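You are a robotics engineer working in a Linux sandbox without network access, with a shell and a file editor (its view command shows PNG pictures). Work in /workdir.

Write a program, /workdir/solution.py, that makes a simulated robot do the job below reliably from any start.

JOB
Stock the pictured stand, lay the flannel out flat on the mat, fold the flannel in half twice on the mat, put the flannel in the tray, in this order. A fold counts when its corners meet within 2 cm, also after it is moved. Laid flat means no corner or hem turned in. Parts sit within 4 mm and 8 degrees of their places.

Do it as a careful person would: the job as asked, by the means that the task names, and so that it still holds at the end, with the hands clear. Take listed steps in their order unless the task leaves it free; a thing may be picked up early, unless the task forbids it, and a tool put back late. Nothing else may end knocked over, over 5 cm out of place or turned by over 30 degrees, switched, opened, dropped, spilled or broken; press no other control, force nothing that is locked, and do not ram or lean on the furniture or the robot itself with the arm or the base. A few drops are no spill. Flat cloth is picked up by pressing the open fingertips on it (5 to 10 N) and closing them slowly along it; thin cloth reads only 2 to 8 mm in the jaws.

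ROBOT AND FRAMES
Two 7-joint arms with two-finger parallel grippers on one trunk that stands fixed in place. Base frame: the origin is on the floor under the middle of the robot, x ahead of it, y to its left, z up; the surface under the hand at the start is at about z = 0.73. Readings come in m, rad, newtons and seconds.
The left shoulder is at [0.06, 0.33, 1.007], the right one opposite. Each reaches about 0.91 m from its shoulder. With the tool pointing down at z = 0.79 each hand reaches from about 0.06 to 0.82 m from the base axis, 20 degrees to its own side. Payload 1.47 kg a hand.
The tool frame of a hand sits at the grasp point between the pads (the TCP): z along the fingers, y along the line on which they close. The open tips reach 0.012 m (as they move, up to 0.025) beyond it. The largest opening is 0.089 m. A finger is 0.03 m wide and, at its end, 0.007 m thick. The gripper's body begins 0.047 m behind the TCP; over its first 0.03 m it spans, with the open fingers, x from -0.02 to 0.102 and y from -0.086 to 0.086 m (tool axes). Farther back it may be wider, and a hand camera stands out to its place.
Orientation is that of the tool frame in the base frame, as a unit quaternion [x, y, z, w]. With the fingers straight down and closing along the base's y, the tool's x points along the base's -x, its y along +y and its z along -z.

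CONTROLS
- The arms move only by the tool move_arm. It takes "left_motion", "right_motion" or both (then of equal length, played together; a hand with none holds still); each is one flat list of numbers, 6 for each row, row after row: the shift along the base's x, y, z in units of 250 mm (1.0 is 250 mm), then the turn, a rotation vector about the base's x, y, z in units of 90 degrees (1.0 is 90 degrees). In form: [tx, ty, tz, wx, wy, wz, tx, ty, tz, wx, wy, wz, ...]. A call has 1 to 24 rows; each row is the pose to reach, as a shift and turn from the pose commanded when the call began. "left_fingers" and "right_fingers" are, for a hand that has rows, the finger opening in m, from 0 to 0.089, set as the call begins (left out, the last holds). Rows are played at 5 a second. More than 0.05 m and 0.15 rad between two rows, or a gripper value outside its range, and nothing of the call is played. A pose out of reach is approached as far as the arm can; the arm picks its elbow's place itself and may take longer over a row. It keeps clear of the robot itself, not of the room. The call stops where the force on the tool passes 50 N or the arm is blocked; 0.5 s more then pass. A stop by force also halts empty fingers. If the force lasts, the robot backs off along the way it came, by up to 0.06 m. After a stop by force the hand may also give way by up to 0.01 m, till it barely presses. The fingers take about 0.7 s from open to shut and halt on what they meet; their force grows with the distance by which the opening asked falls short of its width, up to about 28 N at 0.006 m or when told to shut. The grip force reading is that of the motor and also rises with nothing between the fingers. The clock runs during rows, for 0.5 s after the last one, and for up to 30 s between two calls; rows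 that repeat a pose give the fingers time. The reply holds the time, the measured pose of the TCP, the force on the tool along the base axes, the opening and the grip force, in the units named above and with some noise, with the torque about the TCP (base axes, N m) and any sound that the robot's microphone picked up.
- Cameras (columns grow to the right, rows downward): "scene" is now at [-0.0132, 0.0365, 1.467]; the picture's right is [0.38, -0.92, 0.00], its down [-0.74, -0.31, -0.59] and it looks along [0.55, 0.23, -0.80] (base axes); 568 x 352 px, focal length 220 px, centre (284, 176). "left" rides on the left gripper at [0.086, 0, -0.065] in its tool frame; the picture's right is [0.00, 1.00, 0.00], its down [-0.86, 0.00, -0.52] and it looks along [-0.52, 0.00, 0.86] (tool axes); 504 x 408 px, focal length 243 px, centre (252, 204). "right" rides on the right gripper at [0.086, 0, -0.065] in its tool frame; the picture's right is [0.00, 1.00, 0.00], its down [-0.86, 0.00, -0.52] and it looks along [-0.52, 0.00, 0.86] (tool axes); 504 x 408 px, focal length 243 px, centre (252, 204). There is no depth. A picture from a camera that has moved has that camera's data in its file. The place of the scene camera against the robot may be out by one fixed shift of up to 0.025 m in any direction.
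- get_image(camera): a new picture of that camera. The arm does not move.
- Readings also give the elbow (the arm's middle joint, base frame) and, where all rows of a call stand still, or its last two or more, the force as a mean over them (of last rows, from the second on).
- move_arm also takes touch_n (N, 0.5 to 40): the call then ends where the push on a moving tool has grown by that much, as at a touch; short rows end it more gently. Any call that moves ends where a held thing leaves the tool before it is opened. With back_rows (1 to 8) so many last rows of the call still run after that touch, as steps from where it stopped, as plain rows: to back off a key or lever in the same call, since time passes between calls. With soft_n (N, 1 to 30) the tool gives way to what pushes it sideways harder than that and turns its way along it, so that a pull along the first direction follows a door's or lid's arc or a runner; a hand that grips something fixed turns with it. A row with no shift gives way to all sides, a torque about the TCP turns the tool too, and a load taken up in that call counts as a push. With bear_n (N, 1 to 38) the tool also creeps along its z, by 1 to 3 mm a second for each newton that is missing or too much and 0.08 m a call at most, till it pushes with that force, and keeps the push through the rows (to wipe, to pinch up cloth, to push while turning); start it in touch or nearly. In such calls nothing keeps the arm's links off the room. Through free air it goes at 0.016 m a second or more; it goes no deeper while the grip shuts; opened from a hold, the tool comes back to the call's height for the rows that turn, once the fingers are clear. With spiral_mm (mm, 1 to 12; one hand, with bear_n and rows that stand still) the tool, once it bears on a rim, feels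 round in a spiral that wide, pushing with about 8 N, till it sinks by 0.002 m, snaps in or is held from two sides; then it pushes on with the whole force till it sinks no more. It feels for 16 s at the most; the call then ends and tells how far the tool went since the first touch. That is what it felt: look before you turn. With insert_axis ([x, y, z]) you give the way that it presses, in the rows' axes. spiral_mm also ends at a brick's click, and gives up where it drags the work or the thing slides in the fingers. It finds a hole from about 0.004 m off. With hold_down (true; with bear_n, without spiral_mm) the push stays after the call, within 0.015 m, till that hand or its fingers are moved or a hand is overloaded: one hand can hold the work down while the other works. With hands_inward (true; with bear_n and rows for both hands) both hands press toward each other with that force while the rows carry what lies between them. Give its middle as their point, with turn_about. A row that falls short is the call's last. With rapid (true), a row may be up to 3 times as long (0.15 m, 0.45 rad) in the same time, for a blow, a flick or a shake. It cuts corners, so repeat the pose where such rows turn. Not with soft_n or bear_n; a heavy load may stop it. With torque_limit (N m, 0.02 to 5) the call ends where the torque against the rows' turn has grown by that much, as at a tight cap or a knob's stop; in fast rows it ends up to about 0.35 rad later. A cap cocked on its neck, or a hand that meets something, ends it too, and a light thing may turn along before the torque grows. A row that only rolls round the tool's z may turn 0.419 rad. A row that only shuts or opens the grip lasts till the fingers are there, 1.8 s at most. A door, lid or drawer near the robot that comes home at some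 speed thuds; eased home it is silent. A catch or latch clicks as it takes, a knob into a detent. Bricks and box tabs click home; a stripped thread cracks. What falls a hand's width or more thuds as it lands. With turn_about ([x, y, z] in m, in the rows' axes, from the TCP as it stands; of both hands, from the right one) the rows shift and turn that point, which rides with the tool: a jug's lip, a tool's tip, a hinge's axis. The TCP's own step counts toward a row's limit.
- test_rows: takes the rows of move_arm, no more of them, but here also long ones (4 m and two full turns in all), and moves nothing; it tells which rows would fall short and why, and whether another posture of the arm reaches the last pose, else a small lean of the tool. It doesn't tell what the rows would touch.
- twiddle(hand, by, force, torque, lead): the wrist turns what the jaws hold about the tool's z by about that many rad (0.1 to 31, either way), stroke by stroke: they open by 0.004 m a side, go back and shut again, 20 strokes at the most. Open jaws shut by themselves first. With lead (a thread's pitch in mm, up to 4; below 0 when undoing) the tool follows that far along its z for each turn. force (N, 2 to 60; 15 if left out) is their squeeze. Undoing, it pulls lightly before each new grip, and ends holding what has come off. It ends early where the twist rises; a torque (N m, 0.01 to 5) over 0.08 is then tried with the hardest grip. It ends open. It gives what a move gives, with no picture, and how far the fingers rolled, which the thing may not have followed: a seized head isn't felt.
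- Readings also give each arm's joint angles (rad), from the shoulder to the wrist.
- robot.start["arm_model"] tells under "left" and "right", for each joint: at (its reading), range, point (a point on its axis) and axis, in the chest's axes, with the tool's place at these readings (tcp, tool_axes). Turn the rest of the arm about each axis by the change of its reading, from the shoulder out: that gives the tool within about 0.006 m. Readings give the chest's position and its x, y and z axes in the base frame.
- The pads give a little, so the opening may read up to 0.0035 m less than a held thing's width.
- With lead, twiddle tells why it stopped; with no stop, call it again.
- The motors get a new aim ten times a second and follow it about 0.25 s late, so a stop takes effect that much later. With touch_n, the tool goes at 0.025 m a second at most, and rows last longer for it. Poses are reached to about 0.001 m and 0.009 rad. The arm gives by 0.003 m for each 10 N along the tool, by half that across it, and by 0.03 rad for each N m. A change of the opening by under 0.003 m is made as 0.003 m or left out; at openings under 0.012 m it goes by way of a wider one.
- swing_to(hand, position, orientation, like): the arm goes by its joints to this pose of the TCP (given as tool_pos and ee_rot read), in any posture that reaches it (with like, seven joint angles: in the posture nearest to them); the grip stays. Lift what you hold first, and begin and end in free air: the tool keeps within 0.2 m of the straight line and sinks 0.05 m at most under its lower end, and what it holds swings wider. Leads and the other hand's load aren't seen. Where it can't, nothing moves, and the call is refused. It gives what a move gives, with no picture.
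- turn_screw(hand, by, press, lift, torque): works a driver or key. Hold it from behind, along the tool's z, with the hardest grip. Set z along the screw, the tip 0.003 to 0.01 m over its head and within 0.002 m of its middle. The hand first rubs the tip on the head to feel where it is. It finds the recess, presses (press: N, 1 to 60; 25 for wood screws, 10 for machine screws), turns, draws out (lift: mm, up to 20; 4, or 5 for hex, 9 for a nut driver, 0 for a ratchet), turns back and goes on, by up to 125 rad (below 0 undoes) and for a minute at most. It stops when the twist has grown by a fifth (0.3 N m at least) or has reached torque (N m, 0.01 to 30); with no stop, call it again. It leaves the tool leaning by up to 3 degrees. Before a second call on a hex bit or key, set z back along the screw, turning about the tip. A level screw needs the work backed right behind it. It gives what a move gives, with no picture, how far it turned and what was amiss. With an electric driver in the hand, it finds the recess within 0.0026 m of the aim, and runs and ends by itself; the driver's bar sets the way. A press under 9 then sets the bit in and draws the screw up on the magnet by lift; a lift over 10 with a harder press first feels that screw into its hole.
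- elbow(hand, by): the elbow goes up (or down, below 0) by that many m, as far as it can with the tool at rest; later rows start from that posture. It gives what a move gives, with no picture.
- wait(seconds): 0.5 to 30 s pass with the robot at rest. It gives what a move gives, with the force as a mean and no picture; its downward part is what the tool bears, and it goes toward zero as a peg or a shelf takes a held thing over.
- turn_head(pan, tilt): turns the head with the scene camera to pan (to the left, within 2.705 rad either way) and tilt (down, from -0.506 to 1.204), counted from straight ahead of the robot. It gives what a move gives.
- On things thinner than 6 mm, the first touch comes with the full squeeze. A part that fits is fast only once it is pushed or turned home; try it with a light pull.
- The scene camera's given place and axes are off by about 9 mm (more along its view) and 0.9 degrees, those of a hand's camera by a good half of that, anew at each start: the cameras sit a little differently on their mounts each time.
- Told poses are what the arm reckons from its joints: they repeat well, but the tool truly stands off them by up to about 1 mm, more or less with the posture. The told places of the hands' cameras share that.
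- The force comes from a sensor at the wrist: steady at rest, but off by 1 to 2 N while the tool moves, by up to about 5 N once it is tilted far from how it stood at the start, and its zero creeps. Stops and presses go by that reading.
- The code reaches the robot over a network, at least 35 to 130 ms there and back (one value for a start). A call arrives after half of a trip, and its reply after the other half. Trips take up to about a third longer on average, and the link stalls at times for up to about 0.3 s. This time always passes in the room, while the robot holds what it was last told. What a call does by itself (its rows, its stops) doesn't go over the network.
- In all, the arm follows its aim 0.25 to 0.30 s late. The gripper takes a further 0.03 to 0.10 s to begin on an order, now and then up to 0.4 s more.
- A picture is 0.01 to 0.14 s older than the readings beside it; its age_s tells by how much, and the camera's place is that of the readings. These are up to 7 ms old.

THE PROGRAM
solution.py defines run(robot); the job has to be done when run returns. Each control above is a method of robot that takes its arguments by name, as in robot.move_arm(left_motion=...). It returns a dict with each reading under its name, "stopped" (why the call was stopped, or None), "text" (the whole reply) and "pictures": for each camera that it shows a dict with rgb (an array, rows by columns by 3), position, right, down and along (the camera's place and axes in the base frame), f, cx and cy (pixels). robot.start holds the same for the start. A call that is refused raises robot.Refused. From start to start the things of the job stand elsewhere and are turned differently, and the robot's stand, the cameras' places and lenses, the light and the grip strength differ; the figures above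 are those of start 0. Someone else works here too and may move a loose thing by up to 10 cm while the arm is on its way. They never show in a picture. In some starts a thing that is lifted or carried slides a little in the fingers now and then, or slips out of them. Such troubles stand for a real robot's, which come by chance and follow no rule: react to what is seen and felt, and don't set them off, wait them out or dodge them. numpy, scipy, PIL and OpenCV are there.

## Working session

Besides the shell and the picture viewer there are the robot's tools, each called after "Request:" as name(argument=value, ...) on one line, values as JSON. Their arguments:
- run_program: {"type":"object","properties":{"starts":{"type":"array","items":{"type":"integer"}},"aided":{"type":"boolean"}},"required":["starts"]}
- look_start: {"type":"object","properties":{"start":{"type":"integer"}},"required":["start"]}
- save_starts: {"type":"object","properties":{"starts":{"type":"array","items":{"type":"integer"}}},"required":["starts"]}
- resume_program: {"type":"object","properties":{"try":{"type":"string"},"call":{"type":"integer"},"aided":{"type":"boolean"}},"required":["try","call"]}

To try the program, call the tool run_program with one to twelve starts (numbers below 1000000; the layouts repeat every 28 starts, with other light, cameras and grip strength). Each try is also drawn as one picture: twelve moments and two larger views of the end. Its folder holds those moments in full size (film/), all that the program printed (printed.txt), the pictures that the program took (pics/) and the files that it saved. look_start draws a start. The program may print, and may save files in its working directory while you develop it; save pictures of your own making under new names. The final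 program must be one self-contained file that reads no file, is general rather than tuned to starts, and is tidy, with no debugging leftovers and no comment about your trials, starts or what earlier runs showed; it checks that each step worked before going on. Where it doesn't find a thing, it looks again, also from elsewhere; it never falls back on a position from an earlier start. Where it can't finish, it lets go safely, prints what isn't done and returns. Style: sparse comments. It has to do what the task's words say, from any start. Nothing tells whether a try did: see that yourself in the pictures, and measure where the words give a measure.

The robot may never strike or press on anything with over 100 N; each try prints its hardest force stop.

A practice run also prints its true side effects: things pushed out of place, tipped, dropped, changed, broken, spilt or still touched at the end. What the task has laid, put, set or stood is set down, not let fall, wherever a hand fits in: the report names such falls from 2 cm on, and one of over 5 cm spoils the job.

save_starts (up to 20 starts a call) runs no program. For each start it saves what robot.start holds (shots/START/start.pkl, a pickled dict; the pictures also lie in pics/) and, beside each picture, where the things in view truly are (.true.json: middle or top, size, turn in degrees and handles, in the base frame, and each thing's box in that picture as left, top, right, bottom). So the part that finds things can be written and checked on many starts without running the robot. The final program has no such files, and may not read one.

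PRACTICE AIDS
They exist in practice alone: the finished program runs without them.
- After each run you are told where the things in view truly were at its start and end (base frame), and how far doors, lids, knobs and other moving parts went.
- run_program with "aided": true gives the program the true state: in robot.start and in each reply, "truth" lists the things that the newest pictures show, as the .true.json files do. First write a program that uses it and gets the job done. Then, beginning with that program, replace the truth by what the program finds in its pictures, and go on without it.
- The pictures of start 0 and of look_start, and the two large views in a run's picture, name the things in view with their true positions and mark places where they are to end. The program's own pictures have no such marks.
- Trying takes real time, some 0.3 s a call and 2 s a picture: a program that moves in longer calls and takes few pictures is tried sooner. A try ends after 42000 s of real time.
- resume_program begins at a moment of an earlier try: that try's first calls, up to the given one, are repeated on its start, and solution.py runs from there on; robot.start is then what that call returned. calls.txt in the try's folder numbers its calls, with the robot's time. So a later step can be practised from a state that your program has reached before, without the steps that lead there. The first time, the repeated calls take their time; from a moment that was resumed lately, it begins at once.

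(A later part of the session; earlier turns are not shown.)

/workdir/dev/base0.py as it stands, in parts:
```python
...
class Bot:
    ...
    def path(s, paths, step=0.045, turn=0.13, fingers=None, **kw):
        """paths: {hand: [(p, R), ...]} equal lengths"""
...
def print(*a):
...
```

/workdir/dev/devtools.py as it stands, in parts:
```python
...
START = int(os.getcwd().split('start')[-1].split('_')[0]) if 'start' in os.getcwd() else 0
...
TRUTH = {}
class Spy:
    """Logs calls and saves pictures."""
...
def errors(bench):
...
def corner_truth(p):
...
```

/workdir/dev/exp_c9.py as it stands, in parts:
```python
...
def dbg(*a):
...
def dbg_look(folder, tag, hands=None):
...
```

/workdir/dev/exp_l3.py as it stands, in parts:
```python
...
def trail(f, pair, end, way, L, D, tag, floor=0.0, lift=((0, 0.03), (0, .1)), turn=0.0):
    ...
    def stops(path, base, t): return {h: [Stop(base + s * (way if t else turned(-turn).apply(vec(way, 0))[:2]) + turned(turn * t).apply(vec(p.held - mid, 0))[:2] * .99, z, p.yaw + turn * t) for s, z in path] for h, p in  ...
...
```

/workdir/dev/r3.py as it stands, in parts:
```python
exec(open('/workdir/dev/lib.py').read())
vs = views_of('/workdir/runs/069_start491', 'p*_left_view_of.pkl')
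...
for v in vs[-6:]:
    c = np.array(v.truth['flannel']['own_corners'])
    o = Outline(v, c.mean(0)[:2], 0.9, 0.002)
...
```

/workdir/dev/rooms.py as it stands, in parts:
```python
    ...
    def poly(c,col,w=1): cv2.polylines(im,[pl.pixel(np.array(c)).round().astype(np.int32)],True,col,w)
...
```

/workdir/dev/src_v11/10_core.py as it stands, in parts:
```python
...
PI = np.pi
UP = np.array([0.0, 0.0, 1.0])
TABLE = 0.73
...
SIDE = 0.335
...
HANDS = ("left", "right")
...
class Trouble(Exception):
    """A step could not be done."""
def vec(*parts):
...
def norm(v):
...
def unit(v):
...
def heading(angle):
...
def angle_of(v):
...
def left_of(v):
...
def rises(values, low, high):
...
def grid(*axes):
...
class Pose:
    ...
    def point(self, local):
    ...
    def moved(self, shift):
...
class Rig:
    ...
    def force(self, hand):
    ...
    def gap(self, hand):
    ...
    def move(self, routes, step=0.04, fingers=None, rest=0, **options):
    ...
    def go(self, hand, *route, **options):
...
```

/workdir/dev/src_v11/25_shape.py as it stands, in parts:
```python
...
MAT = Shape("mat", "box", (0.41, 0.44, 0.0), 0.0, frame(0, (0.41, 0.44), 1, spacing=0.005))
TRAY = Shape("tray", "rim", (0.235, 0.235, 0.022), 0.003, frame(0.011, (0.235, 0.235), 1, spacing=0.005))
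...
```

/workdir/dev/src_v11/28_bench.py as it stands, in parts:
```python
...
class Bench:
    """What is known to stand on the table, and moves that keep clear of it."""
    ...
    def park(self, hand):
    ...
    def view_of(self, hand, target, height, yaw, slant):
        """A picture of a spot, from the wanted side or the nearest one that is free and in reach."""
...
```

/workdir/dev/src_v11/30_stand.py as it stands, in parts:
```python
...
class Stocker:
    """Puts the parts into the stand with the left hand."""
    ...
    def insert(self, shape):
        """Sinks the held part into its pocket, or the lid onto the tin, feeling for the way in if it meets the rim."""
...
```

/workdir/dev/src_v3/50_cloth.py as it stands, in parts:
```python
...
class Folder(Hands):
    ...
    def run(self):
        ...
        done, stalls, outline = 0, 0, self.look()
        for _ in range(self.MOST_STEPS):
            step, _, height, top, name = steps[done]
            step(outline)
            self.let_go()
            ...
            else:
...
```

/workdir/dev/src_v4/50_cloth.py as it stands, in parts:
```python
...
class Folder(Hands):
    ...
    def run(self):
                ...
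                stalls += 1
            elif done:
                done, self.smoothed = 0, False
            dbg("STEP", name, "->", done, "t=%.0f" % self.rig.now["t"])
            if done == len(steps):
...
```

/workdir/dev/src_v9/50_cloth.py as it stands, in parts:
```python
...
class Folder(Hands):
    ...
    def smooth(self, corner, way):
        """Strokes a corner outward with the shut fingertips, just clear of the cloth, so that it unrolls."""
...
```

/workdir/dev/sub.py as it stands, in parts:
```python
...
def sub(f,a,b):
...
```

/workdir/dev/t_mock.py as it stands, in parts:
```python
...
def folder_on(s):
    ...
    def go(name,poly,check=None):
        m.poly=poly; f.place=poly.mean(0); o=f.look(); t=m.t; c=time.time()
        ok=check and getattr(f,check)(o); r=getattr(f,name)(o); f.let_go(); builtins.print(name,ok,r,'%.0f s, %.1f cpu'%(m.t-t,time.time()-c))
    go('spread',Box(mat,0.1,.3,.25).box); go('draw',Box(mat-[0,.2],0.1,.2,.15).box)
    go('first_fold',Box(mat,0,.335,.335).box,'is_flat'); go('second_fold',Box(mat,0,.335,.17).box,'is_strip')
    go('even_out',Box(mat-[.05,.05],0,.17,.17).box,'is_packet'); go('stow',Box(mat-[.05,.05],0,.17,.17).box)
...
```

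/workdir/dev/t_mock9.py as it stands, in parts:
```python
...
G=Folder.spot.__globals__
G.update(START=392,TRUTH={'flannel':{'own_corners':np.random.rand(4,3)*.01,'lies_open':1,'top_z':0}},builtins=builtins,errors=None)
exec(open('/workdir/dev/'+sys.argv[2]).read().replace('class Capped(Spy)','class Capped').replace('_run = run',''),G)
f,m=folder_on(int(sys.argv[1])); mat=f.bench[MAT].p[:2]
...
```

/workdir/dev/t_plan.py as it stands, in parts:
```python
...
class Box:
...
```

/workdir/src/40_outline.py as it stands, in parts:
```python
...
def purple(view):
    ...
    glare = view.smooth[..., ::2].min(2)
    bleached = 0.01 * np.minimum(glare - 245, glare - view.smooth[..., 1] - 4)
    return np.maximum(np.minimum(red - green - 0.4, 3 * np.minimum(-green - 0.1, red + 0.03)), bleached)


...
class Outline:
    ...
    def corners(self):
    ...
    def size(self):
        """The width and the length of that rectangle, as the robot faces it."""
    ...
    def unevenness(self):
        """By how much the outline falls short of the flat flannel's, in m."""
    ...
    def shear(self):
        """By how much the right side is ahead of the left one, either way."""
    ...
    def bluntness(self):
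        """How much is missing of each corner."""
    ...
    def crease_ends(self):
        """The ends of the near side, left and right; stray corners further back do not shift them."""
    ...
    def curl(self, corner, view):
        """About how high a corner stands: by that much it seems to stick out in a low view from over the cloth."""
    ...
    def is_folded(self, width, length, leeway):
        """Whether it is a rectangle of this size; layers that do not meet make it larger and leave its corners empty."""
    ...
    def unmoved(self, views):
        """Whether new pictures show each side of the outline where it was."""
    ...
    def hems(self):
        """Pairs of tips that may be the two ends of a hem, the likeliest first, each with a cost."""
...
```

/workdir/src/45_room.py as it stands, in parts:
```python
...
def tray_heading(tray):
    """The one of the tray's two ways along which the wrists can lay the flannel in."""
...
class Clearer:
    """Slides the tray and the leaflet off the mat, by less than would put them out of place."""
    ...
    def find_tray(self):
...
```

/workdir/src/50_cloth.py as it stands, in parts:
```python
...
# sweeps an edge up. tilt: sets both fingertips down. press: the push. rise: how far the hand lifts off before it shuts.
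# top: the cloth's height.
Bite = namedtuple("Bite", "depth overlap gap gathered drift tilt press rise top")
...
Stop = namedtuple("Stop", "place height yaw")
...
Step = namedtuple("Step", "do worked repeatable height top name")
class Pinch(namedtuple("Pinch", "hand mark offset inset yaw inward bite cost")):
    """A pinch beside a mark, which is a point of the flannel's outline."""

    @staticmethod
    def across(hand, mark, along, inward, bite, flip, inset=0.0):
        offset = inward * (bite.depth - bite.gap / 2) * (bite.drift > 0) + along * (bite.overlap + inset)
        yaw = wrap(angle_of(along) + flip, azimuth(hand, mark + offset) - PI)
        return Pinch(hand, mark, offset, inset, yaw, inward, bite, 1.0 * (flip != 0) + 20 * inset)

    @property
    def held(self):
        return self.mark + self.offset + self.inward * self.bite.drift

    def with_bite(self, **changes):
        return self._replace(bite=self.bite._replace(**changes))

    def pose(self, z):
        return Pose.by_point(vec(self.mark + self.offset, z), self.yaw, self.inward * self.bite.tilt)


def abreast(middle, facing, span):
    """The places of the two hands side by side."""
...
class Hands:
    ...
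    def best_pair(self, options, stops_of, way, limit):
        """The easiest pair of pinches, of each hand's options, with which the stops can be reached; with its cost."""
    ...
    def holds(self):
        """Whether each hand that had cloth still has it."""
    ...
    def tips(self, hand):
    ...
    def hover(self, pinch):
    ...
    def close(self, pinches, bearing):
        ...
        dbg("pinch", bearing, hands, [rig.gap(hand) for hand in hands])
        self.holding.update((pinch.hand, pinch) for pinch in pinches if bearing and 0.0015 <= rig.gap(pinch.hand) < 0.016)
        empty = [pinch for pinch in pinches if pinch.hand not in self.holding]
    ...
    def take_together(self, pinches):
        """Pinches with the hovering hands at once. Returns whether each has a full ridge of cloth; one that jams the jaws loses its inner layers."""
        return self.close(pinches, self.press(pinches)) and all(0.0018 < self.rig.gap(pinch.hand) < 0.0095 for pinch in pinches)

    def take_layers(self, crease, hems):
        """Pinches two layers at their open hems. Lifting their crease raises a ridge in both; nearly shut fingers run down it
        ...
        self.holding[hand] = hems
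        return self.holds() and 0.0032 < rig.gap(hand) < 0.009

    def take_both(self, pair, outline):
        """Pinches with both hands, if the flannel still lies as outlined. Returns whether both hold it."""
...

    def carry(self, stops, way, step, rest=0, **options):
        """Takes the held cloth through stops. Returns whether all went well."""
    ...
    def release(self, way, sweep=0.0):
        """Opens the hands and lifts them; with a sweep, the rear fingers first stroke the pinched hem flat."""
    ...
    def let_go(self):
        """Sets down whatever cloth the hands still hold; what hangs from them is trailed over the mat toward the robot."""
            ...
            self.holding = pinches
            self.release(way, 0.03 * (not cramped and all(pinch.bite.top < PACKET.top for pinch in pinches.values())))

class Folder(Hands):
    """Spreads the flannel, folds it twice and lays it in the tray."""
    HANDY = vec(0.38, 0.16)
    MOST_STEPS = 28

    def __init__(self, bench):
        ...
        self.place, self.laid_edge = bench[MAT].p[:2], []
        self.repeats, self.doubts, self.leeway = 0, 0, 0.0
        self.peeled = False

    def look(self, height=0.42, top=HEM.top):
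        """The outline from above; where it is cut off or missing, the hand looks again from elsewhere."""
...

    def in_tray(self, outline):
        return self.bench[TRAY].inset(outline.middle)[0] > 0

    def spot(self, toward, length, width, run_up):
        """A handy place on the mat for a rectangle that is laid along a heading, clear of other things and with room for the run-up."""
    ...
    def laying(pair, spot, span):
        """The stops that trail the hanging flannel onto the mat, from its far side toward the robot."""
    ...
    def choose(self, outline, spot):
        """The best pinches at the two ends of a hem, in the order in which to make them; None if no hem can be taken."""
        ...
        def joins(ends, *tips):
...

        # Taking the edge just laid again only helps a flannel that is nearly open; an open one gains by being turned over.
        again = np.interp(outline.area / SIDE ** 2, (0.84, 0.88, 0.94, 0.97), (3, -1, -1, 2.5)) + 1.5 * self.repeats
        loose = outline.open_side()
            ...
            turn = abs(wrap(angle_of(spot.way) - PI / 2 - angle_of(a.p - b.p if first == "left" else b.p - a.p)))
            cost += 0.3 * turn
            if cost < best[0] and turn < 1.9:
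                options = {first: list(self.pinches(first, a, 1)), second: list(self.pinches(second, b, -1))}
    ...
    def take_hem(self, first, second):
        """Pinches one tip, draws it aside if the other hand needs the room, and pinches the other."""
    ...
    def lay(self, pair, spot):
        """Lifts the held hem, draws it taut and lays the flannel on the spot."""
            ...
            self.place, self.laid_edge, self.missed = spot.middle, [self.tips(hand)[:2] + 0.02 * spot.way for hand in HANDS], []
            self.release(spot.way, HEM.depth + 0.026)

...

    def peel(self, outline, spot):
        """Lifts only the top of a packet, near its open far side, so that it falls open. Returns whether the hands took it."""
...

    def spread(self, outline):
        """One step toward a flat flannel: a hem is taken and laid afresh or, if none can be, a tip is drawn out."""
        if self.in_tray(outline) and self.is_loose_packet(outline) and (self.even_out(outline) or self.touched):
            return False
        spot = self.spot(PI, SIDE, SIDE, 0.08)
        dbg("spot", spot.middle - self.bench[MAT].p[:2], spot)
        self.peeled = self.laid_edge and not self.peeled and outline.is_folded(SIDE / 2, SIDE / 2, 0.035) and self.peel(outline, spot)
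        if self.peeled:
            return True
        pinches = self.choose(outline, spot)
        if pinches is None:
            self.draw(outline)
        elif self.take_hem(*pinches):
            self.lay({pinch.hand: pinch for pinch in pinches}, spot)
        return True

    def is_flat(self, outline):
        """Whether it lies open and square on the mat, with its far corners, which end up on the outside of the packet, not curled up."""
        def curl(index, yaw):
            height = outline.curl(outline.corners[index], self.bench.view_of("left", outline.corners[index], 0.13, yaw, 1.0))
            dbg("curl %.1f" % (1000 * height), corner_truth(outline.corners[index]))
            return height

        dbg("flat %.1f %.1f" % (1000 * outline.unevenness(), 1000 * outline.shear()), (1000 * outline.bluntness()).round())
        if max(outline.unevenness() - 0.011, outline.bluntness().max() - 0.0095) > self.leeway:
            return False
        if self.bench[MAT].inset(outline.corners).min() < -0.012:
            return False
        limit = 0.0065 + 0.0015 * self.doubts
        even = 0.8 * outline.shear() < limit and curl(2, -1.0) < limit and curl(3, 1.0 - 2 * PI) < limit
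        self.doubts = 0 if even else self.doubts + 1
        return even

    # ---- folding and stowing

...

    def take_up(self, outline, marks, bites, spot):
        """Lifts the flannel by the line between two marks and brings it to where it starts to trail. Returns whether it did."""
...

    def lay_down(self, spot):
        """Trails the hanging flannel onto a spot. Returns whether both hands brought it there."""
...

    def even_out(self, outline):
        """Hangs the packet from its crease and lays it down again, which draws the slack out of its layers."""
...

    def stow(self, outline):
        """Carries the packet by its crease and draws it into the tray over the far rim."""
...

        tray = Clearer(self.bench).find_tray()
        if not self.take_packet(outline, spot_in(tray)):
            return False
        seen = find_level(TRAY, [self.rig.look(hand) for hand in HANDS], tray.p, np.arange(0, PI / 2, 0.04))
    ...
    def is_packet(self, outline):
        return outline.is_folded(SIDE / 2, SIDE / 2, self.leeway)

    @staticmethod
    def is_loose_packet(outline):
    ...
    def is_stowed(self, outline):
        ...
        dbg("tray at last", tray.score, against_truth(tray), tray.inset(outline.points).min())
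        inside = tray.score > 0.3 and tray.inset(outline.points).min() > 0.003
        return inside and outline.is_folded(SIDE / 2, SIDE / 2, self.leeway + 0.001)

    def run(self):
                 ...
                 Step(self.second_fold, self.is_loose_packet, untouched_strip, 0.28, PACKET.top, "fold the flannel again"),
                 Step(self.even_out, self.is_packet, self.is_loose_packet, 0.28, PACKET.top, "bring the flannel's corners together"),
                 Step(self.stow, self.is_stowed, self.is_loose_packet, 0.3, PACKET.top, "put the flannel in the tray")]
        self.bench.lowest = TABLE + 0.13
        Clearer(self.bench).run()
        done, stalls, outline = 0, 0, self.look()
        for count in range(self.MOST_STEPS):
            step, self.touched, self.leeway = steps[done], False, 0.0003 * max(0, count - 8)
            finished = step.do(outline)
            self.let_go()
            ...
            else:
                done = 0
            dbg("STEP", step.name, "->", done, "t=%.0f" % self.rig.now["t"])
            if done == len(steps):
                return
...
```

```bash
cd /workdir; cat dev/sub.py; cat > dev/e70.py <<'EOF'
import sys; sys.path.insert(0, '/workdir/dev')
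from sub import sub
F = '/workdir/src/50_cloth.py'
s = open(F).read()
def rep(a, b):
    global s
    assert s.count(a) == 1, (s.count(a), a)
    s = s.replace(a, b)
def cut(start, end, new=''):
    global s
    i = s.index(start); j = s.index(end, i)
    s = s[:i] + new + s[j:]

cut('# top: the cloth\'s height.', 'LEANS =', '''# top: the cloth's height. least: what the shut jaws read with all layers in them. sweep: how far it is stroked flat when let go.
Bite = namedtuple("Bite", "depth overlap gap gathered drift tilt press rise top least sweep")
HEM = Bite(0.034, 0.012, 0.044, 0.012, 0.016, 0.02, 6, 0, 0.002, 0.0015, 0.06)
TOP_LAYER = HEM._replace(gap=0.04, drift=0, tilt=0, press=5, top=0.004)
SHEET = Bite(0.018, 0.012, 0.048, 0.022, 0, 0, 6, 0.006, 0.002, 0.0018, 0)
CREASE = Bite(0.018, 0.01, 0.052, 0.026, 0, 0, 8, 0.0075, 0.004, 0.00325, 0)
LAYERS = Bite(0.026, 0.017, 0.05, 0.01, 0, 0, 0, 0, 0.004, 0.0032, 0)
PACKET = Bite(0.036, 0.012, 0.048, 0.012, 0.018, 0.04, 7, 0, 0.007, 0.003, 0)
STROKE = Bite(0.008, 0.015, 0, 0, 0, 0, 4, 0, 0.022, 0, 0)
''')
rep('bearing and 0.0015 <= rig.gap(pinch.hand) < 0.016)', 'bearing and HEM.least <= rig.gap(pinch.hand) < 0.016)')
rep('all(0.0018 < self.rig.gap(pinch.hand) < 0.0095 for pinch in pinches)', 'all(pinch.bite.least < self.rig.gap(pinch.hand) < 0.0095 for pinch in pinches)')
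rep('return self.holds() and 0.0032 < rig.gap(hand) < 0.009', 'return self.holds() and hems.bite.least < rig.gap(hand) < 0.009')
cut('    def take_both(', '    def carry(', '''    def poise(self, pair, outline):
        """Brings both hands over their pinches. Returns whether the flannel still lies there as outlined."""
        self.bench.park("left")
        return self.hover(pair["right"]) and self.hover(pair["left"]) and outline.unmoved([self.rig.look(hand) for hand in HANDS])

    def take_both(self, pair):
        """Pinches with both poised hands. Returns whether both hold the cloth well."""
        if pair["right"].bite is not LAYERS:
            return self.take_together(list(pair.values()))
        self.touched = self.take_together([pair["left"]])
        return self.touched and self.take_layers(pair["left"], pair["right"])

''')
rep('self.release(way, 0.03 * (not cramped and all(pinch.bite.top < PACKET.top for pinch in pinches.values())))',
    'self.release(way, 0 if cramped else min(pinch.bite.sweep for pinch in pinches.values()) / 2)')
rep('self.release(spot.way, HEM.depth + 0.026)', 'self.release(spot.way, HEM.sweep)')
rep('MOST_STEPS = 28', 'MOST_STEPS = 40')
rep('''        self.repeats, self.doubts, self.leeway = 0, 0, 0.0
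        self.peeled = False
''', '''        self.passes, self.repeats, self.leeway = 0, 0, 0.0
        self.doubled, self.curled, self.spare = False, [], 0.0
''')
cut('    @staticmethod\n    def pinches(', '    @staticmethod\n    def laying(', '''    def pinches(self, hand, tip, side):
        """Ways of pinching a tip: a flat one across the hem that leaves it on that side, a rolled one across its point.
        Of doubled cloth only the top layer is taken, so that it falls open."""
        rolled = 1 - rises(tip.angle, 0.9, 1.3)
        for (twist, inset), flip in itertools.product(((0, 0), (0.4, 0), (-0.4, 0), (0.8, 0), (1.2, 0), (0, 0.009), (0, 0.022)), (0, PI)):
            along = heading(angle_of(tip.ways[side]) + side * (rolled * tip.angle / 2 + twist))
            flat = Pinch.across(hand, tip.p, along, side * left_of(along), HEM, flip, inset)
            share = max(rolled, rises(twist, 0.2, 0.8))
            offset = (1 - share) * flat.offset + share * 0.022 * unit(tip.ways[1] + tip.ways[-1])
            cost = 0.1 * (flip != 0) + 1.2 * abs(twist) + 45 * abs(inset - self.spare)
            pinch = flat._replace(offset=offset, cost=cost).with_bite(drift=HEM.drift * (share < 0.5))
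            yield pinch._replace(offset=pinch.held - tip.p, bite=TOP_LAYER) if self.doubled and rolled < 0.25 else pinch

''')
rep('''        # Taking the edge just laid again only helps a flannel that is nearly open; an open one gains by being turned over.
''', '''        # Taking the edge just laid again only helps a flannel that is nearly open. An open one gains by being turned over,
        # as it is when the right hand comes first; a curled corner that is left alone then faces the mat.
''')
rep('''            cost += 0.3 * turn
''', '''            cost += 0.3 * turn - 1.5 * (first == "right" and bool(self.curled) and not (joins(self.curled, a) or joins(self.curled, b)))
''')
cut('    def peel(', '    # ---- folding and stowing', '''    def spread(self, outline):
        """One step toward a flat flannel: a hem is taken and laid afresh or, if none can be, a tip is drawn out."""
        self.doubled = bool(self.laid_edge) and outline.area < 0.62 * SIDE ** 2 and self.passes % 3 < 2
        self.spare = SPARE * (outline.area > 0.9 * SIDE ** 2)
        spot = self.spot(PI, SIDE, SIDE, 0.08)
        dbg("spot", spot.middle - self.bench[MAT].p[:2], spot, "doubled" * self.doubled)
        pinches = self.choose(outline, spot)
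        if pinches is None:
            self.draw(outline)
        elif self.take_hem(*pinches):
            self.lay({pinch.hand: pinch for pinch in pinches}, spot)
        self.passes, self.curled = self.passes + 1, []
        return True

    def is_flat(self, outline):
        """Whether it lies open and square on the mat, with its far corners, which end up on the outside of the packet, not curled up."""
        slack = 0.0007 * max(0, self.passes - 4)
        dbg("flat %.1f %.1f" % (1000 * outline.unevenness(), 1000 * outline.shear()), (1000 * outline.bluntness()).round())
        if outline.unevenness() > 0.012 + 1.2 * slack or outline.bluntness().max() > 0.0105 + 0.3 * slack or outline.shear() > 0.009 + slack:
            return False
        if self.bench[MAT].inset(outline.corners).min() < -0.012:
            return False
        for corner, yaw, limit in zip(outline.corners[2:], (-1.0, 1.0 - 2 * PI), (0.008, 0.0075)):
            height = outline.curl(corner, self.bench.view_of("left", corner, 0.13, yaw, 1.0))
            dbg("curl %.1f" % (1000 * height), corner_truth(corner))
            if height > limit + slack:
                self.curled = [corner]
                return False
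        return True

''')
cut('    def take_up(', '    def lay_down(', '''    @staticmethod
    def at_ends(marks, bites):
        """Each hand's ways of pinching its end of the line between two marks."""
        along = unit(marks[1] - marks[0])
        return {hand: [Pinch.across(hand, mark, side * along, left_of(along), bite, flip, inset)
                       for flip, inset in grid((0, PI), (0, 0.017, 0.034, 0.05) if bite is SHEET else [0])]
                for hand, mark, bite, side in zip(HANDS, marks, bites, (1, -1))}

    def take_up(self, outline, marks, bites, spot):
        """Lifts the flannel by the line between two marks and brings it to where it starts to trail. Returns whether it did."""
        cost, pair = self.best_pair(self.at_ends(marks, bites), lambda pair: self.moving(pair, spot), spot.way, 12)
        dbg("plan", round(cost, 2), spot, pair and [(p.mark, round(p.yaw, 2)) for p in pair.values()])
        if not (pair and self.poise(pair, outline) and self.take_both(pair)):
            return False
        self.place = spot.middle
        return self.carry({hand: stops[:-5] for hand, stops in self.moving(pair, spot).items()}, spot.way, 0.022, rest=1)

''')
cut('    def even_out(', '    def stow(', '''    def press_crease(self, outline):
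        """Strokes the standing crease down toward the robot, which draws the upper layers level with the lowest."""
        def stops_of(pair):
            return {hand: [Stop(pinch.held, 0.01, pinch.yaw)] for hand, pinch in pair.items()}

        rig, marks = self.rig, outline.crease_ends()
        inward = left_of(unit(marks[1] - marks[0]))
        pair = self.best_pair(self.at_ends(marks + STROKE.depth * inward, (STROKE, STROKE)), stops_of, -inward, 6)[1]
        if pair is None:
            return True
        if not self.poise(pair, outline):
            return False
        if rig.move({hand: [pinch.pose(TABLE + STROKE.top)] for hand, pinch in pair.items()}, step=0.012, rest=1):
            rig.move({hand: [rig.aim[hand].moved(vec(-0.014 * inward, 0))] for hand in HANDS}, step=0.0018, rest=3, bear_n=STROKE.press)
            dbg("stroked", [(self.tips(hand) - vec(pair[hand].held, TABLE)) * 1000 for hand in HANDS], [rig.force(hand) for hand in HANDS])
            dbg_look(self, "stroke", HANDS)
        return rig.move({hand: [rig.aim[hand].moved(0.05 * UP)] for hand in HANDS}, step=0.012)

''')
rep('''        tray = Clearer(self.bench).find_tray()
        if not self.take_packet(outline, spot_in(tray)):
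''', '''        tray, depth = Clearer(self.bench).find_tray(), np.clip(outline.size[1] - BODY, 0.03, 0.044)
        bite = PACKET._replace(depth=depth, gap=depth + PACKET.gathered, drift=depth / 2)
        dbg("depth %.0f" % (1000 * depth))
        if not self.take_up(outline, outline.crease_ends(), (bite, bite), spot_in(tray)):
''')
rep('''        return outline.is_folded(SIDE / 2, SIDE / 2, self.leeway)

    @staticmethod''', '''        return outline.is_folded(SIDE / 2, SIDE / 2, self.leeway + 0.004)

    @staticmethod''')
rep('''        inside = tray.score > 0.3 and tray.inset(outline.points).min() > 0.003
        return inside and outline.is_folded(SIDE / 2, SIDE / 2, self.leeway + 0.001)
''', '''        return tray.score > 0.3 and tray.inset(outline.points).min() > 0.003 and self.is_packet(outline)
''')
cut('    def in_tray(', '    def spot(')
cut('                 Step(self.even_out', '        self.bench.lowest', '''                 Step(self.press_crease, self.is_packet, lambda outline: False, 0.28, PACKET.top, "bring the flannel's corners together"),
                 Step(self.stow, self.is_stowed, self.is_packet, 0.3, PACKET.top, "put the flannel in the tray")]
''')
rep('''        for count in range(self.MOST_STEPS):
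            step, self.touched, self.leeway = steps[done], False, 0.0003 * max(0, count - 8)
''', '''        for _ in range(self.MOST_STEPS):
            step, self.touched = steps[done], False
''')
rep('''            else:
                done = 0
            dbg("STEP"''', '''            elif done:
                done, stalls, self.passes, self.leeway = 0, 0, 0, self.leeway + 0.001
            dbg("STEP"''')
rep('Step(self.press_crease, self.is_packet, lambda outline: False,', 'Step(self.press_crease, self.is_packet, self.is_packet,')
rep('LEANS =', 'BODY, SPARE = 0.144, 0.0\nLEANS =')
open(F, 'w').write(s)

sub('/workdir/src/40_outline.py', '''    bleached = 0.01 * np.minimum(glare - 245, glare - view.smooth[..., 1] - 4)
    return np.maximum(np.minimum(red - green - 0.4, 3 * np.minimum(-green - 0.1, red + 0.03)), bleached)
''', '''    pale = (glare > 245) & (glare > view.smooth[..., 1] + 4)
    bleached = pale | ndimage.binary_dilation(ndimage.binary_opening(pale, iterations=2), iterations=12, mask=glare > 245)
    return np.where(bleached, 0.2, np.minimum(red - green - 0.4, 3 * np.minimum(-green - 0.1, red + 0.03)))
''')
EOF
python3 dev/e70.py && python3 dev/r3.py
```

```text
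import os
def sub(f,a,b):
    f=os.path.join('/workdir',f); s=open(f).read(); assert s.count(a)==1,(f,a,s.count(a)); open(f,'w').write(s.replace(a,b))
```

View /workdir/view/a.png

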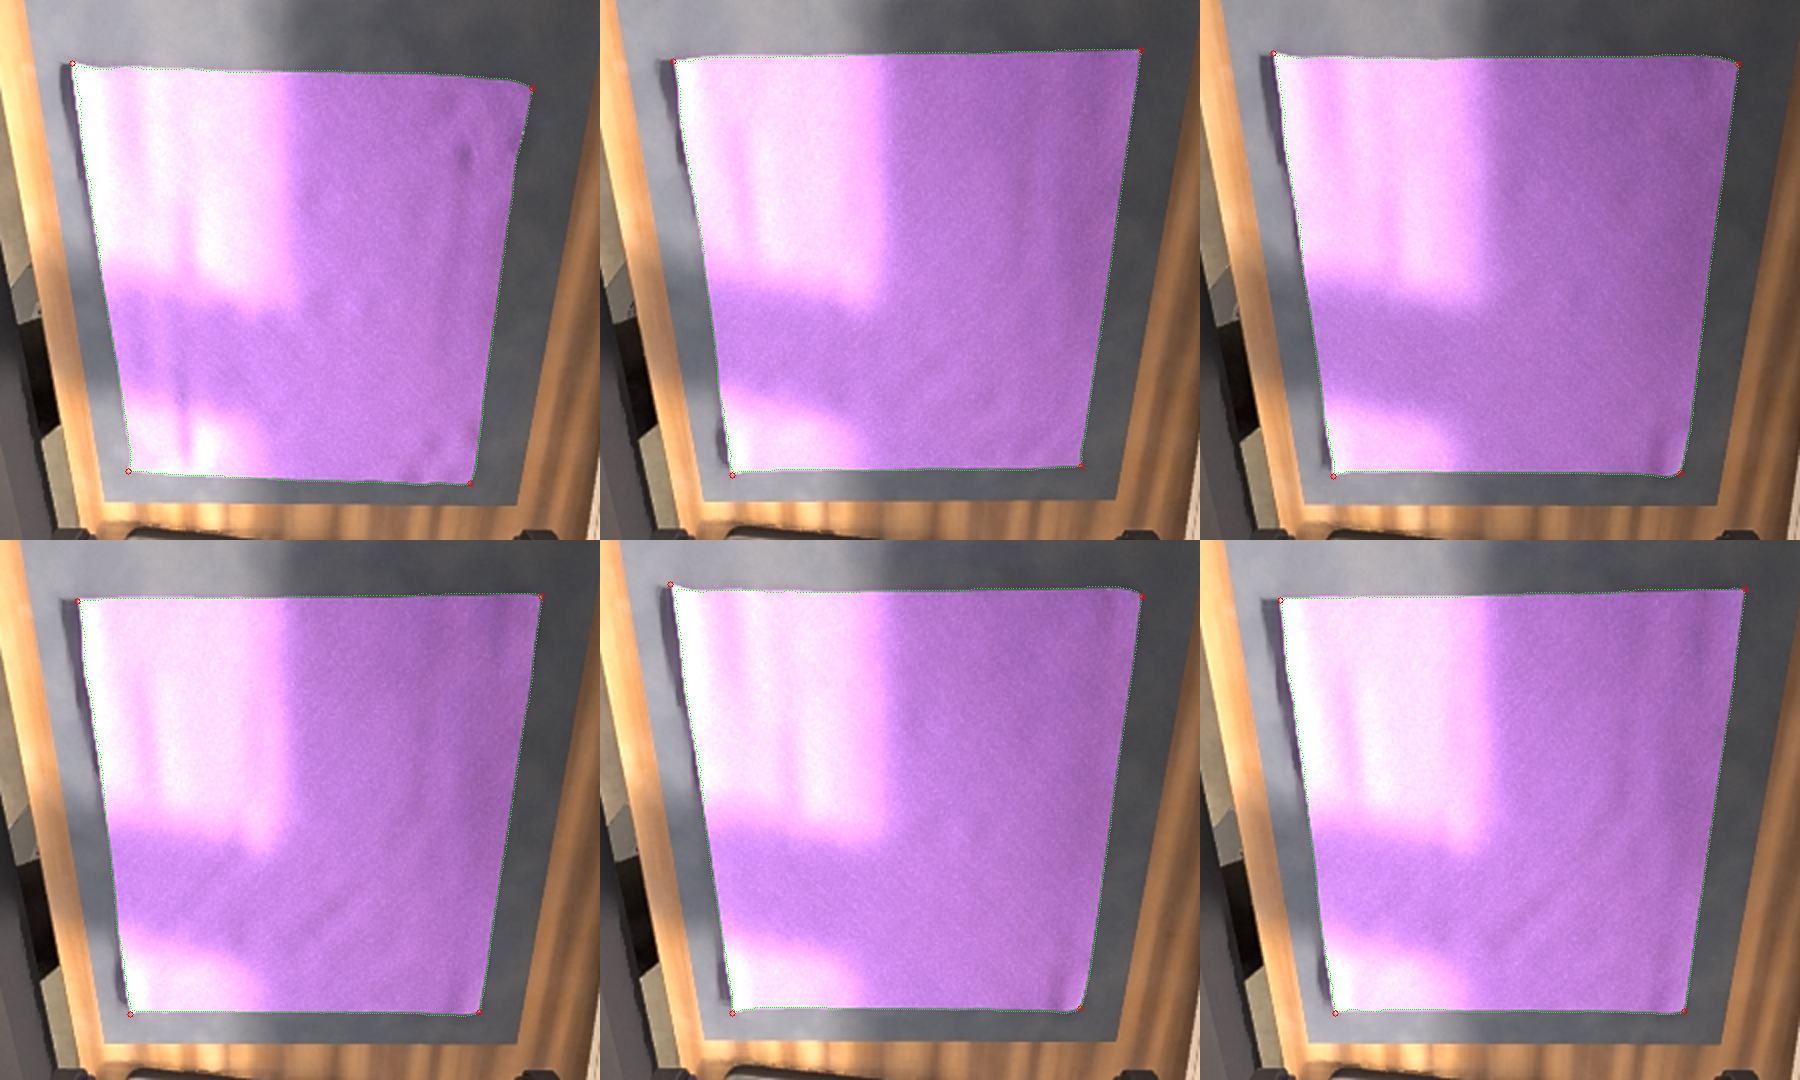

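```bash
cd /workdir; cat > dev/exp_c10.py <<'EOF'

_run = run
CAP = {'t': 1400}
class Capped(Spy):
    def __getattr__(s, name):
        if s.last['t'] > CAP['t']: raise Trouble('time cap')
        return Spy.__getattr__(s, name)
_survey = Bench.survey
def _told(bench):
    _survey(bench)
    print(errors(bench), '\nwall', bench.wall - bench[MAT].p[1], bench.rig.mount)
Bench.survey = _told
_stock = Stocker.run
def _stocked(self):
    try:
        _stock(self); print('STOCKED'); builtins.print('stocked t=%.0f' % self.rig.now['t'])
    except Exception as e:
        builtins.print('STOCK FAILED', repr(e)); raise
    finally:
        CAP['t'] = self.rig.now['t'] + 950
Stocker.run = _stocked

def true_state():
    t = TRUTH.get('flannel'); c = np.array(t['own_corners'])
    worst = 1000 * max(norm(a - b) for a in c for b in c)
    pairs = sorted(1000 * norm(c[i] - c[j]) for i in range(4) for j in range(i))[:2]
    return t, c, worst, pairs
LINE, BASE = [], {}
def mm(v): return ','.join('%d' % round(1000 * x) for x in v)
SHORT = {'lay the flannel out flat': 'flat', 'fold the flannel once': 'fold1', 'fold the flannel again': 'fold2', "bring the flannel's corners together": 'press', 'put the flannel in the tray': 'stow'}
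def dbg(*a):
    print(*a)
    if a[0] == 'pinch': LINE.append('g' + ','.join('%.1f' % (1000 * g) for g in a[3]))
    elif str(a[0]).startswith('choose'): LINE.append(a[0][7:10] + ('' if not a[1] else ''.join(p[-1][1:2] for p in a[1])))
    elif str(a[0]).startswith('curl'): LINE.append('c' + a[0][5:])
    elif str(a[0]).startswith('depth'): LINE.append('d' + a[0][6:])
    elif a[0] == 'spot' and a[-1]: LINE.append('TOP')
    elif str(a[0]).startswith('outline'): BASE['size'] = mm(a[1]) + ' f' + a[3][6:]
    elif str(a[0]).startswith('flat '): LINE.append('u%s/s%s/b%d,%d' % (*a[0].split()[1:], a[1][:2].max(), a[1][2:].max()))
    elif a[0] == 'STEP':
        name = SHORT[a[1]]
        if not TRUTH.get('flannel'):
            builtins.print(name, ' '.join(LINE), BASE['size'], '>%d' % a[3], a[4], flush=True); LINE.clear(); return
        t, c, worst, pairs = true_state()
        if name == 'flat': BASE['order'] = [int(np.argmax(c @ w)) for w in ([1, 1, 0], [-1, 1, 0], [-1, -1, 0], [1, -1, 0])]
        o = BASE['order']; c = c[o]
        text = ('A%.0f x%s y%s' % (worst, mm(c[:, 0] - c[1, 0]), mm(c[:, 1] - c[1, 1])) if worst < 90 else
                'P%.0f,%.0f far%s near%s' % (*pairs, mm((c[0] - c[1])[:2]), mm((c[3] - c[2])[:2])) if pairs[1] < 60 else ''.join(map(str, o)) + ' o%.2f' % t['lies_open'])
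        builtins.print(name, ' '.join(LINE), BASE['size'] * (name != 'flat'), text, 'z' + mm(c[:, 2] - TABLE), '>%d' % a[3], a[4], flush=True)
        LINE.clear()
_look = dbg_look
def dbg_look(folder, tag, hands=None):
    if not TRUTH or tag == 'hang' or tag == 'shut' and folder.rig.gap('right') > 0.02: return
    if tag == 'down' or tag == 'shut' and (true_state()[3][1] > 60 or hands == ['left']): return
    _look(folder, tag, ['right'])
    if tag == 'high' and true_state()[2] < 90:
        LINE.append('hang' + mm(folder.tips('right')[2] - true_state()[1][BASE['order'], 2]))
def run(robot):
    spy = Capped(robot)
    _run(spy)
    builtins.print('end t=%.0f' % spy.last['t'])
# variants
VARIANT = {507: 0, 511: 1, 513: 2, 519: 3, 523: 4, 526: 5, 531: 6, 504: 7, 506: 8, 515: 9, 518: 10, 529: 11}.get(START, 0)
SPARE = 0.022 * (VARIANT % 2)
BODY = (0.142, 0.146)[VARIANT // 2 % 2]
if VARIANT % 3 == 2: Folder.press_crease = lambda self, outline: True
builtins.print('spare', SPARE, 'body', BODY, 'press', VARIANT % 3 != 2)
EOF
cat > dev/t_mock10.py <<'EOF'
import sys; sys.path.insert(0,'/workdir/dev')
from t_mock import *
G=Folder.spot.__globals__
G.update(START=392,TRUTH={'flannel':{'own_corners':np.random.rand(4,3)*.01,'lies_open':1,'top_z':0}},builtins=builtins,errors=None)
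exec(open('/workdir/dev/'+sys.argv[2]).read().replace('class Capped(Spy)','class Capped').replace('_run = run',''),G)
f,m=folder_on(int(sys.argv[1])); mat=f.bench[MAT].p[:2]
def go(name,poly,label,fn=None):
    m.poly=poly; f.place=poly.mean(0); o=f.look(); t=m.t; c=time.time(); m.log=[]
    r=fn(f,o) if fn else getattr(f,name)(o); f.let_go(); G['dbg']('STEP',list(G['SHORT'])[label],'->',1,'t'); builtins.print('   ', name,r,'%.0f s, %.1f cpu'%(m.t-t,time.time()-c))
go('is_flat',Box(mat,0,.335,.335).box,0)
f.curled=[mat+[.167,.167]]; G['SPARE']=.022
go('spread',Box(mat,0,.335,.33).box,0)
go('first_fold',Box(mat,0,.335,.335).box,1)
go('second_fold',Box(mat,0,.335,.17).box,2)
go('press_crease',Box(mat-[.05,.05],0,.17,.17).box,3); builtins.print(mat-.05, m.log[-8:])
go('stow',Box(mat-[.05,.05],0,.17,.17).box,4)
f.passes=0
go('spread',Box(mat-[.05,.05],0,.17,.17).box,0)
go('spread',Box(f.bench[TRAY].p[:2],tray_heading(f.bench[TRAY]),.17,.17).box,0)
f.passes=0
go('spread',Box(mat,0,.335,.17).box,0)
EOF
for l in 3 19 14; do python3 dev/t_mock10.py $l exp_c10.py 2>&1 | grep -vE '^(outline|spot|near|pinch|unmoved|  shut|  aloft|plan|tray|stretched|flat [0-9]+\.[0-9] |STEP|curl)' | cut -c1-330; done
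```

```text
spare 0.0 body 0.142 press True
flat u1.4/s0.1/b2,2 c1.1 c0.4  A10 x0,0,2,2 y0,0,-6,-6 z-721,-721,-729,-729 >1 t
    is_flat True 12 s, 0.1 cpu
choose -0.59 [('right', array([0.282 , 0.0294]), np.float64(-3.14), np.True_, ''), ('left', array([0.618 , 0.0294]), np.float64(-6.28), np.True_, '')]
flat -0. g4.2 g4.2  A10 x0,0,2,2 y0,0,-6,-6 z-721,-721,-729,-729 >1 t
    spread True 66 s, 0.7 cpu
fold1 g4.2,4.2 hang911,911,919,919 334,336 f.004 A10 x0,0,2,2 y0,0,-6,-6 z-721,-721,-729,-729 >1 t
    first_fold True 33 s, 2.8 cpu
fold2 g4.2 g4.2 hang903,903,911,911 169,336 f.007 A10 x0,0,2,2 y0,0,-6,-6 z-721,-721,-729,-729 >1 t
    second_fold True 47 s, 0.6 cpu
stroked [array([-14.    ,   0.0091,  22.    ]), array([-14.    ,   0.0091,  22.    ])] [array([0, 0, 4]), array([0, 0, 4])]
press  169,170 f.010 A10 x0,0,2,2 y0,0,-6,-6 z-721,-721,-729,-729 >1 t
    press_crease True 19 s, 0.1 cpu
[0.4   0.145] [('right', array([0.323, 0.076, 0.79 ]), 0.0042), ('left', array([0.323, 0.215, 0.79 ]), 0.0042), ('left', array([0.323, 0.215, 0.752]), 0.0042), ('right', array([0.323, 0.076, 0.752]), 0.0042), ('left', array([0.309, 0.215, 0.752]), 0.0042), ('right', array([0.309, 0.076, 0.752]), 0.0042), ('left', array([0.309, 0
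depth 30
stow d30 g4.2,4.2 hang914,914,922,922 169,170 f.010 A10 x0,0,2,2 y0,0,-6,-6 z-721,-721,-729,-729 >1 t
    stow True 37 s, 0.5 cpu
choose -0.63 [('left', array([0.4847, 0.2302]), np.float64(-1.57), False, ''), ('right', array([0.4854, 0.061 ]), np.float64(-4.69), False, '')]
flat TOP -0. g4.2 g4.2  A10 x0,0,2,2 y0,0,-6,-6 z-721,-721,-729,-729 >1 t
    spread True 52 s, 0.6 cpu
choose -0.63 [('right', array([ 0.4521, -0.2374]), np.float64(-4.74), False, ''), ('left', array([ 0.4606, -0.0695]), np.float64(-1.62), False, '')]
flat TOP -0. g4.2 g4.2  A10 x0,0,2,2 y0,0,-6,-6 z-721,-721,-729,-729 >1 t
    spread True 55 s, 0.7 cpu
choose -1.07 [('right', array([0.2825, 0.111 ]), np.float64(-3.14), False, ''), ('left', array([0.6175, 0.111 ]), np.float64(-6.28), False, '')]
flat TOP -1. g4.2 g4.2  A10 x0,0,2,2 y0,0,-6,-6 z-721,-721,-729,-729 >1 t
    spread True 54 s, 0.8 cpu
spare 0.0 body 0.142 press True
flat u1.4/s0.1/b2,2 c1.1 c0.4  A8 x4,0,0,6 y2,0,0,-1 z-727,-729,-729,-725 >1 t
    is_flat True 12 s, 0.1 cpu
choose 0.73 [('left', array([0.2826, 0.4594]), np.float64(-1.57), np.True_, ''), ('right', array([0.282 , 0.1294]), np.float64(-4.73), np.True_, '')]
    spread True 60 s, 0.8 cpu
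fold1 g4.2,4.2 hang916,918,918,915 334,336 f.004 A8 x4,0,0,6 y2,0,0,-1 z-727,-729,-729,-725 >1 t
    first_fold True 32 s, 3.1 cpu
fold2 g4.2 g4.2 hang915,917,917,913 169,336 f.007 A8 x4,0,0,6 y2,0,0,-1 z-727,-729,-729,-725 >1 t
    second_fold True 46 s, 0.6 cpu
stroked [array([-14.    ,   0.0091,  22.    ]), array([-14.    ,   0.0091,  22.    ])] [array([0, 0, 4]), array([0, 0, 4])]
press  169,170 f.010 A8 x4,0,0,6 y2,0,0,-1 z-727,-729,-729,-725 >1 t
    press_crease True 18 s, 0.1 cpu
[0.4   0.245] [('right', array([0.323, 0.176, 0.79 ]), 0.0042), ('left', array([0.323, 0.315, 0.79 ]), 0.0042), ('left', array([0.323, 0.315, 0.752]), 0.0042), ('right', array([0.323, 0.176, 0.752]), 0.0042), ('left', array([0.309, 0.315, 0.752]), 0.0042), ('right', array([0.309, 0.176, 0.752]), 0.0042), ('left', array([0.309, 0
depth 30
stow d30 g4.2,4.2 hang919,921,921,918 169,170 f.010 A8 x4,0,0,6 y2,0,0,-1 z-727,-729,-729,-725 >1 t
    stow True 35 s, 0.6 cpu
choose -0.17 [('left', array([0.4847, 0.3302]), np.float64(-1.57), False, ''), ('right', array([0.4854, 0.161 ]), np.float64(-4.69), False, '')]
flat TOP -0. g4.2 g4.2  A8 x4,0,0,6 y2,0,0,-1 z-727,-729,-729,-725 >1 t
    spread True 53 s, 1.1 cpu
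choose -0.14 [('left', array([0.4888, 0.1043]), np.float64(-1.55), False, ''), ('right', array([ 0.4908, -0.0638]), np.float64(-4.72), False, '')]
flat TOP -0. g4.2 g4.2  A8 x4,0,0,6 y2,0,0,-1 z-727,-729,-729,-725 >1 t
    spread True 57 s, 1.0 cpu
choose -1.00 [('right', array([0.2825, 0.211 ]), np.float64(-3.14), False, ''), ('left', array([0.6175, 0.211 ]), np.float64(-3.14), False, '')]
flat TOP -1. g4.2 g4.2  A8 x4,0,0,6 y2,0,0,-1 z-727,-729,-729,-725 >1 t
    spread True 49 s, 1.5 cpu
spare 0.0 body 0.142 press True
flat u1.4/s0.1/b2,2 c1.1 c0.4  A9 x7,0,-1,7 y2,0,-3,2 z-724,-727,-725,-724 >1 t
    is_flat True 12 s, 0.1 cpu
choose 0.48 [('left', array([0.2826, 0.4094]), np.float64(-1.57), np.True_, ''), ('right', array([0.282 , 0.0794]), np.float64(-4.73), np.True_, '')]
    spread True 60 s, 0.8 cpu
fold1 g4.2,4.2 hang914,916,915,914 334,336 f.004 A9 x7,0,-1,7 y2,0,-3,2 z-724,-727,-725,-724 >1 t
    first_fold True 32 s, 3.1 cpu
fold2 g4.2 g4.2 hang911,914,912,911 169,336 f.007 A9 x7,0,-1,7 y2,0,-3,2 z-724,-727,-725,-724 >1 t
    second_fold True 46 s, 0.6 cpu
stroked [array([-14.    ,   0.0091,  22.    ]), array([-14.    ,   0.0091,  22.    ])] [array([0, 0, 4]), array([0, 0, 4])]
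press  169,170 f.010 A9 x7,0,-1,7 y2,0,-3,2 z-724,-727,-725,-724 >1 t
    press_crease True 19 s, 0.1 cpu
[0.4   0.195] [('right', array([0.323, 0.126, 0.79 ]), 0.0042), ('left', array([0.323, 0.265, 0.79 ]), 0.0042), ('left', array([0.323, 0.265, 0.752]), 0.0042), ('right', array([0.323, 0.126, 0.752]), 0.0042), ('left', array([0.309, 0.265, 0.752]), 0.0042), ('right', array([0.309, 0.126, 0.752]), 0.0042), ('left', array([0.309, 0
depth 30
stow d30 g4.2,4.2 hang917,919,918,917 169,170 f.010 A9 x7,0,-1,7 y2,0,-3,2 z-724,-727,-725,-724 >1 t
    stow True 35 s, 0.6 cpu
choose -0.42 [('left', array([0.4847, 0.2802]), np.float64(-1.57), False, ''), ('right', array([0.4854, 0.111 ]), np.float64(-4.69), False, '')]
flat TOP -0. g4.2 g4.2  A9 x7,0,-1,7 y2,0,-3,2 z-724,-727,-725,-724 >1 t
    spread True 53 s, 0.7 cpu
choose -0.32 [('right', array([ 0.4647, -0.1262]), np.float64(-4.76), False, ''), ('left', array([0.469 , 0.0409]), np.float64(-1.6), False, '')]
flat TOP -0. g4.2 g4.2  A9 x7,0,-1,7 y2,0,-3,2 z-724,-727,-725,-724 >1 t
    spread True 55 s, 0.7 cpu
choose -0.67 [('right', array([0.2825, 0.161 ]), np.float64(-3.14), False, ''), ('left', array([0.6175, 0.161 ]), np.float64(-5.88), False, '')]
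flat TOP -0. g4.2 g4.2  A9 x7,0,-1,7 y2,0,-3,2 z-724,-727,-725,-724 >1 t
    spread True 54 s, 0.8 cpu
```

```bash
cd /workdir; cat dev/t_plan.py | head -60; grep -h "^spot" runs/069_*/log.txt | sort | uniq -c | sort -rn | head -30 | cut -c1-170
```

```text
import sys; sys.path.insert(0,'/workdir/dev')
from t_cloth import *
import builtins, lib
class Box:
    def __init__(s, m, yaw, l, w): s.middle=m; s.box = s.corners = np.array([m+turned(yaw).apply([x*l/2,y*w/2,0])[:2] for x,y in ((-1,1),(-1,-1),(1,-1),(1,1))])
    def midline(s,k): return np.array([s.box[k]+s.box[(k+1)%4],s.box[(k+2)%4]+s.box[(k+3)%4]])/2
    def crease_ends(s): return s.box[:2]
def cleared(s):
    b=bench_of(s); b.wall=b[MAT].p[1]+.6; c=Clearer(b)
    tray=b[TRAY]; g=c.tray_goal(tray)
    if g: b.note(g)
    L=b[LEAFLET]; L=b.note(Thing(LEAFLET,L.p,turned(wrap(L.yaw,0,PI))))
    if b[MAT].inset(footprint(L)).max()>.003:
        turn=np.clip(-L.yaw,-.3,.3); b.note(shifted(L,.039*heading(L.yaw+turn/2),turn))
    st=b[STAND]; intr=b[MAT].inset(st.hull()).max()
    if intr>.02: b.note(shifted(st,(0,intr),0))
    return b
if __name__=='__main__':
  for s in map(int, sys.argv[1:] or range(28)):
    b=cleared(s); t0=time.time(); out=['%2d'%s]
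    f=Folder(b); spot=f.spot(PI,SIDE,SIDE,.08); t1=time.time()-t0; m,psi=spot.middle,angle_of(-spot.way); o=Box(m,psi,SIDE,SIDE); C=o.box
    out.append('%s %.2f in %.3f r%.2f'%(np.round(m,2),psi,b[MAT].inset(C).min(),spot.run_up))
    pair={'left':Pinch.across('left',C[0],unit(C[1]-C[0]),heading(psi),HEM,0),'right':Pinch.across('right',C[1],unit(C[0]-C[1]),heading(psi),HEM,0)}
    r,cost=f.routes(f.laying(pair,spot,.311),heading(psi)); out.append('lay %.2f'%cost)
    o.tips=[Tip(C[k],0,PI/2,{1:unit(C[(k+1)%4]-C[k]),-1:unit(C[k-1]-C[k])}) for k in range(4)]; out.append('flip '+' '.join('%.1f'%min(f.strain(p) for p in f.pinches(h,o.tips[k],sd)) for h,k,sd in (('right',2,1),('left',3,-1))))
    vp=[viewpoint(C[2],.13,-1+t,1.0) for t in (0,-.3,.3)]; out.append('vp '+''.join('01'[bool(within_reach('left',p) and b.hand_room(p)>.015)] for p in vp))
    f.take_both=lambda *a: False; logs=[]
    f.spot.__func__.__globals__['dbg']=lambda *a: logs.append(a)
    b.park=lambda h:0; b.travel=lambda *a,**k:False
    def rep(n): _,cost,sp,ps=logs[-1]; out.append('%s %.2f %s r%.2f'%(n,cost,sp.middle.round(2),sp.run_up)); return sp.middle,sp.way
    f.first_fold(o); mid,way=rep('f1'); f.second_fold(Box(mid,wrap(angle_of(way)+PI/2,0,PI),SIDE,SIDE/2)); mid,way=rep('f2')
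    Clearer.find_tray=lambda self: self.bench[TRAY]
    f.even_out(Box(mid,wrap(angle_of(way),0,PI),SIDE/2,SIDE/2)); mid,way=rep('ev')
    f.stow(Box(mid,wrap(angle_of(way),0,PI),SIDE/2,SIDE/2)); rep('st')
    builtins.print(' | '.join(out),'%.1f %.0fs'%(t1,time.time()-t0),flush=True)
      7 spot [-0.0375  0.0334] Spot(middle=array([0.4124, 0.2293]), way=array([-1.,  0.]), run_up=np.float64(0.04539688085239547))
      7 spot [-0.0375  0.0239] Spot(middle=array([0.412 , 0.2194]), way=array([-1.,  0.]), run_up=np.float64(0.035965354898872356))
      7 spot [-0.0047 -0.0143] Spot(middle=array([0.4454, 0.1816]), way=array([-1.,  0.]), run_up=0.08)
      5 spot [0.     0.0143] Spot(middle=array([0.4504, 0.2095]), way=array([-1.,  0.]), run_up=0.08)
      5 spot [-0.0281  0.043 ] Spot(middle=array([0.4215, 0.2382]), way=array([-1.,  0.]), run_up=0.08)
      4 spot [-0.0141  0.    ] Spot(middle=array([0.4857, 0.2962]), way=array([-1.,  0.]), run_up=np.float64(0.07994391132868597))
      3 spot [0.     0.0095] Spot(middle=array([0.4507, 0.2537]), way=array([-0.9988,  0.05  ]), run_up=0.08)
      3 spot [-0.0281 -0.0048] Spot(middle=array([0.4218, 0.1897]), way=array([-1.,  0.]), run_up=np.float64(0.058308290836491666))
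      3 spot [-0.0281  0.0382] Spot(middle=array([0.4219, 0.3334]), way=array([-1.,  0.]), run_up=0.08)
      2 spot [-0.0328 -0.0143] Spot(middle=array([0.4166, 0.2802]), way=array([-1.,  0.]), run_up=0.08)
      2 spot [-0.0281 -0.0191] Spot(middle=array([0.422 , 0.1767]), way=array([-1.,  0.]), run_up=np.float64(0.050122506360974026))
      2 spot [-0.0281 -0.0048] Spot(middle=array([0.423 , 0.1414]), way=array([-1.,  0.]), run_up=np.float64(0.062261339315404396))
```

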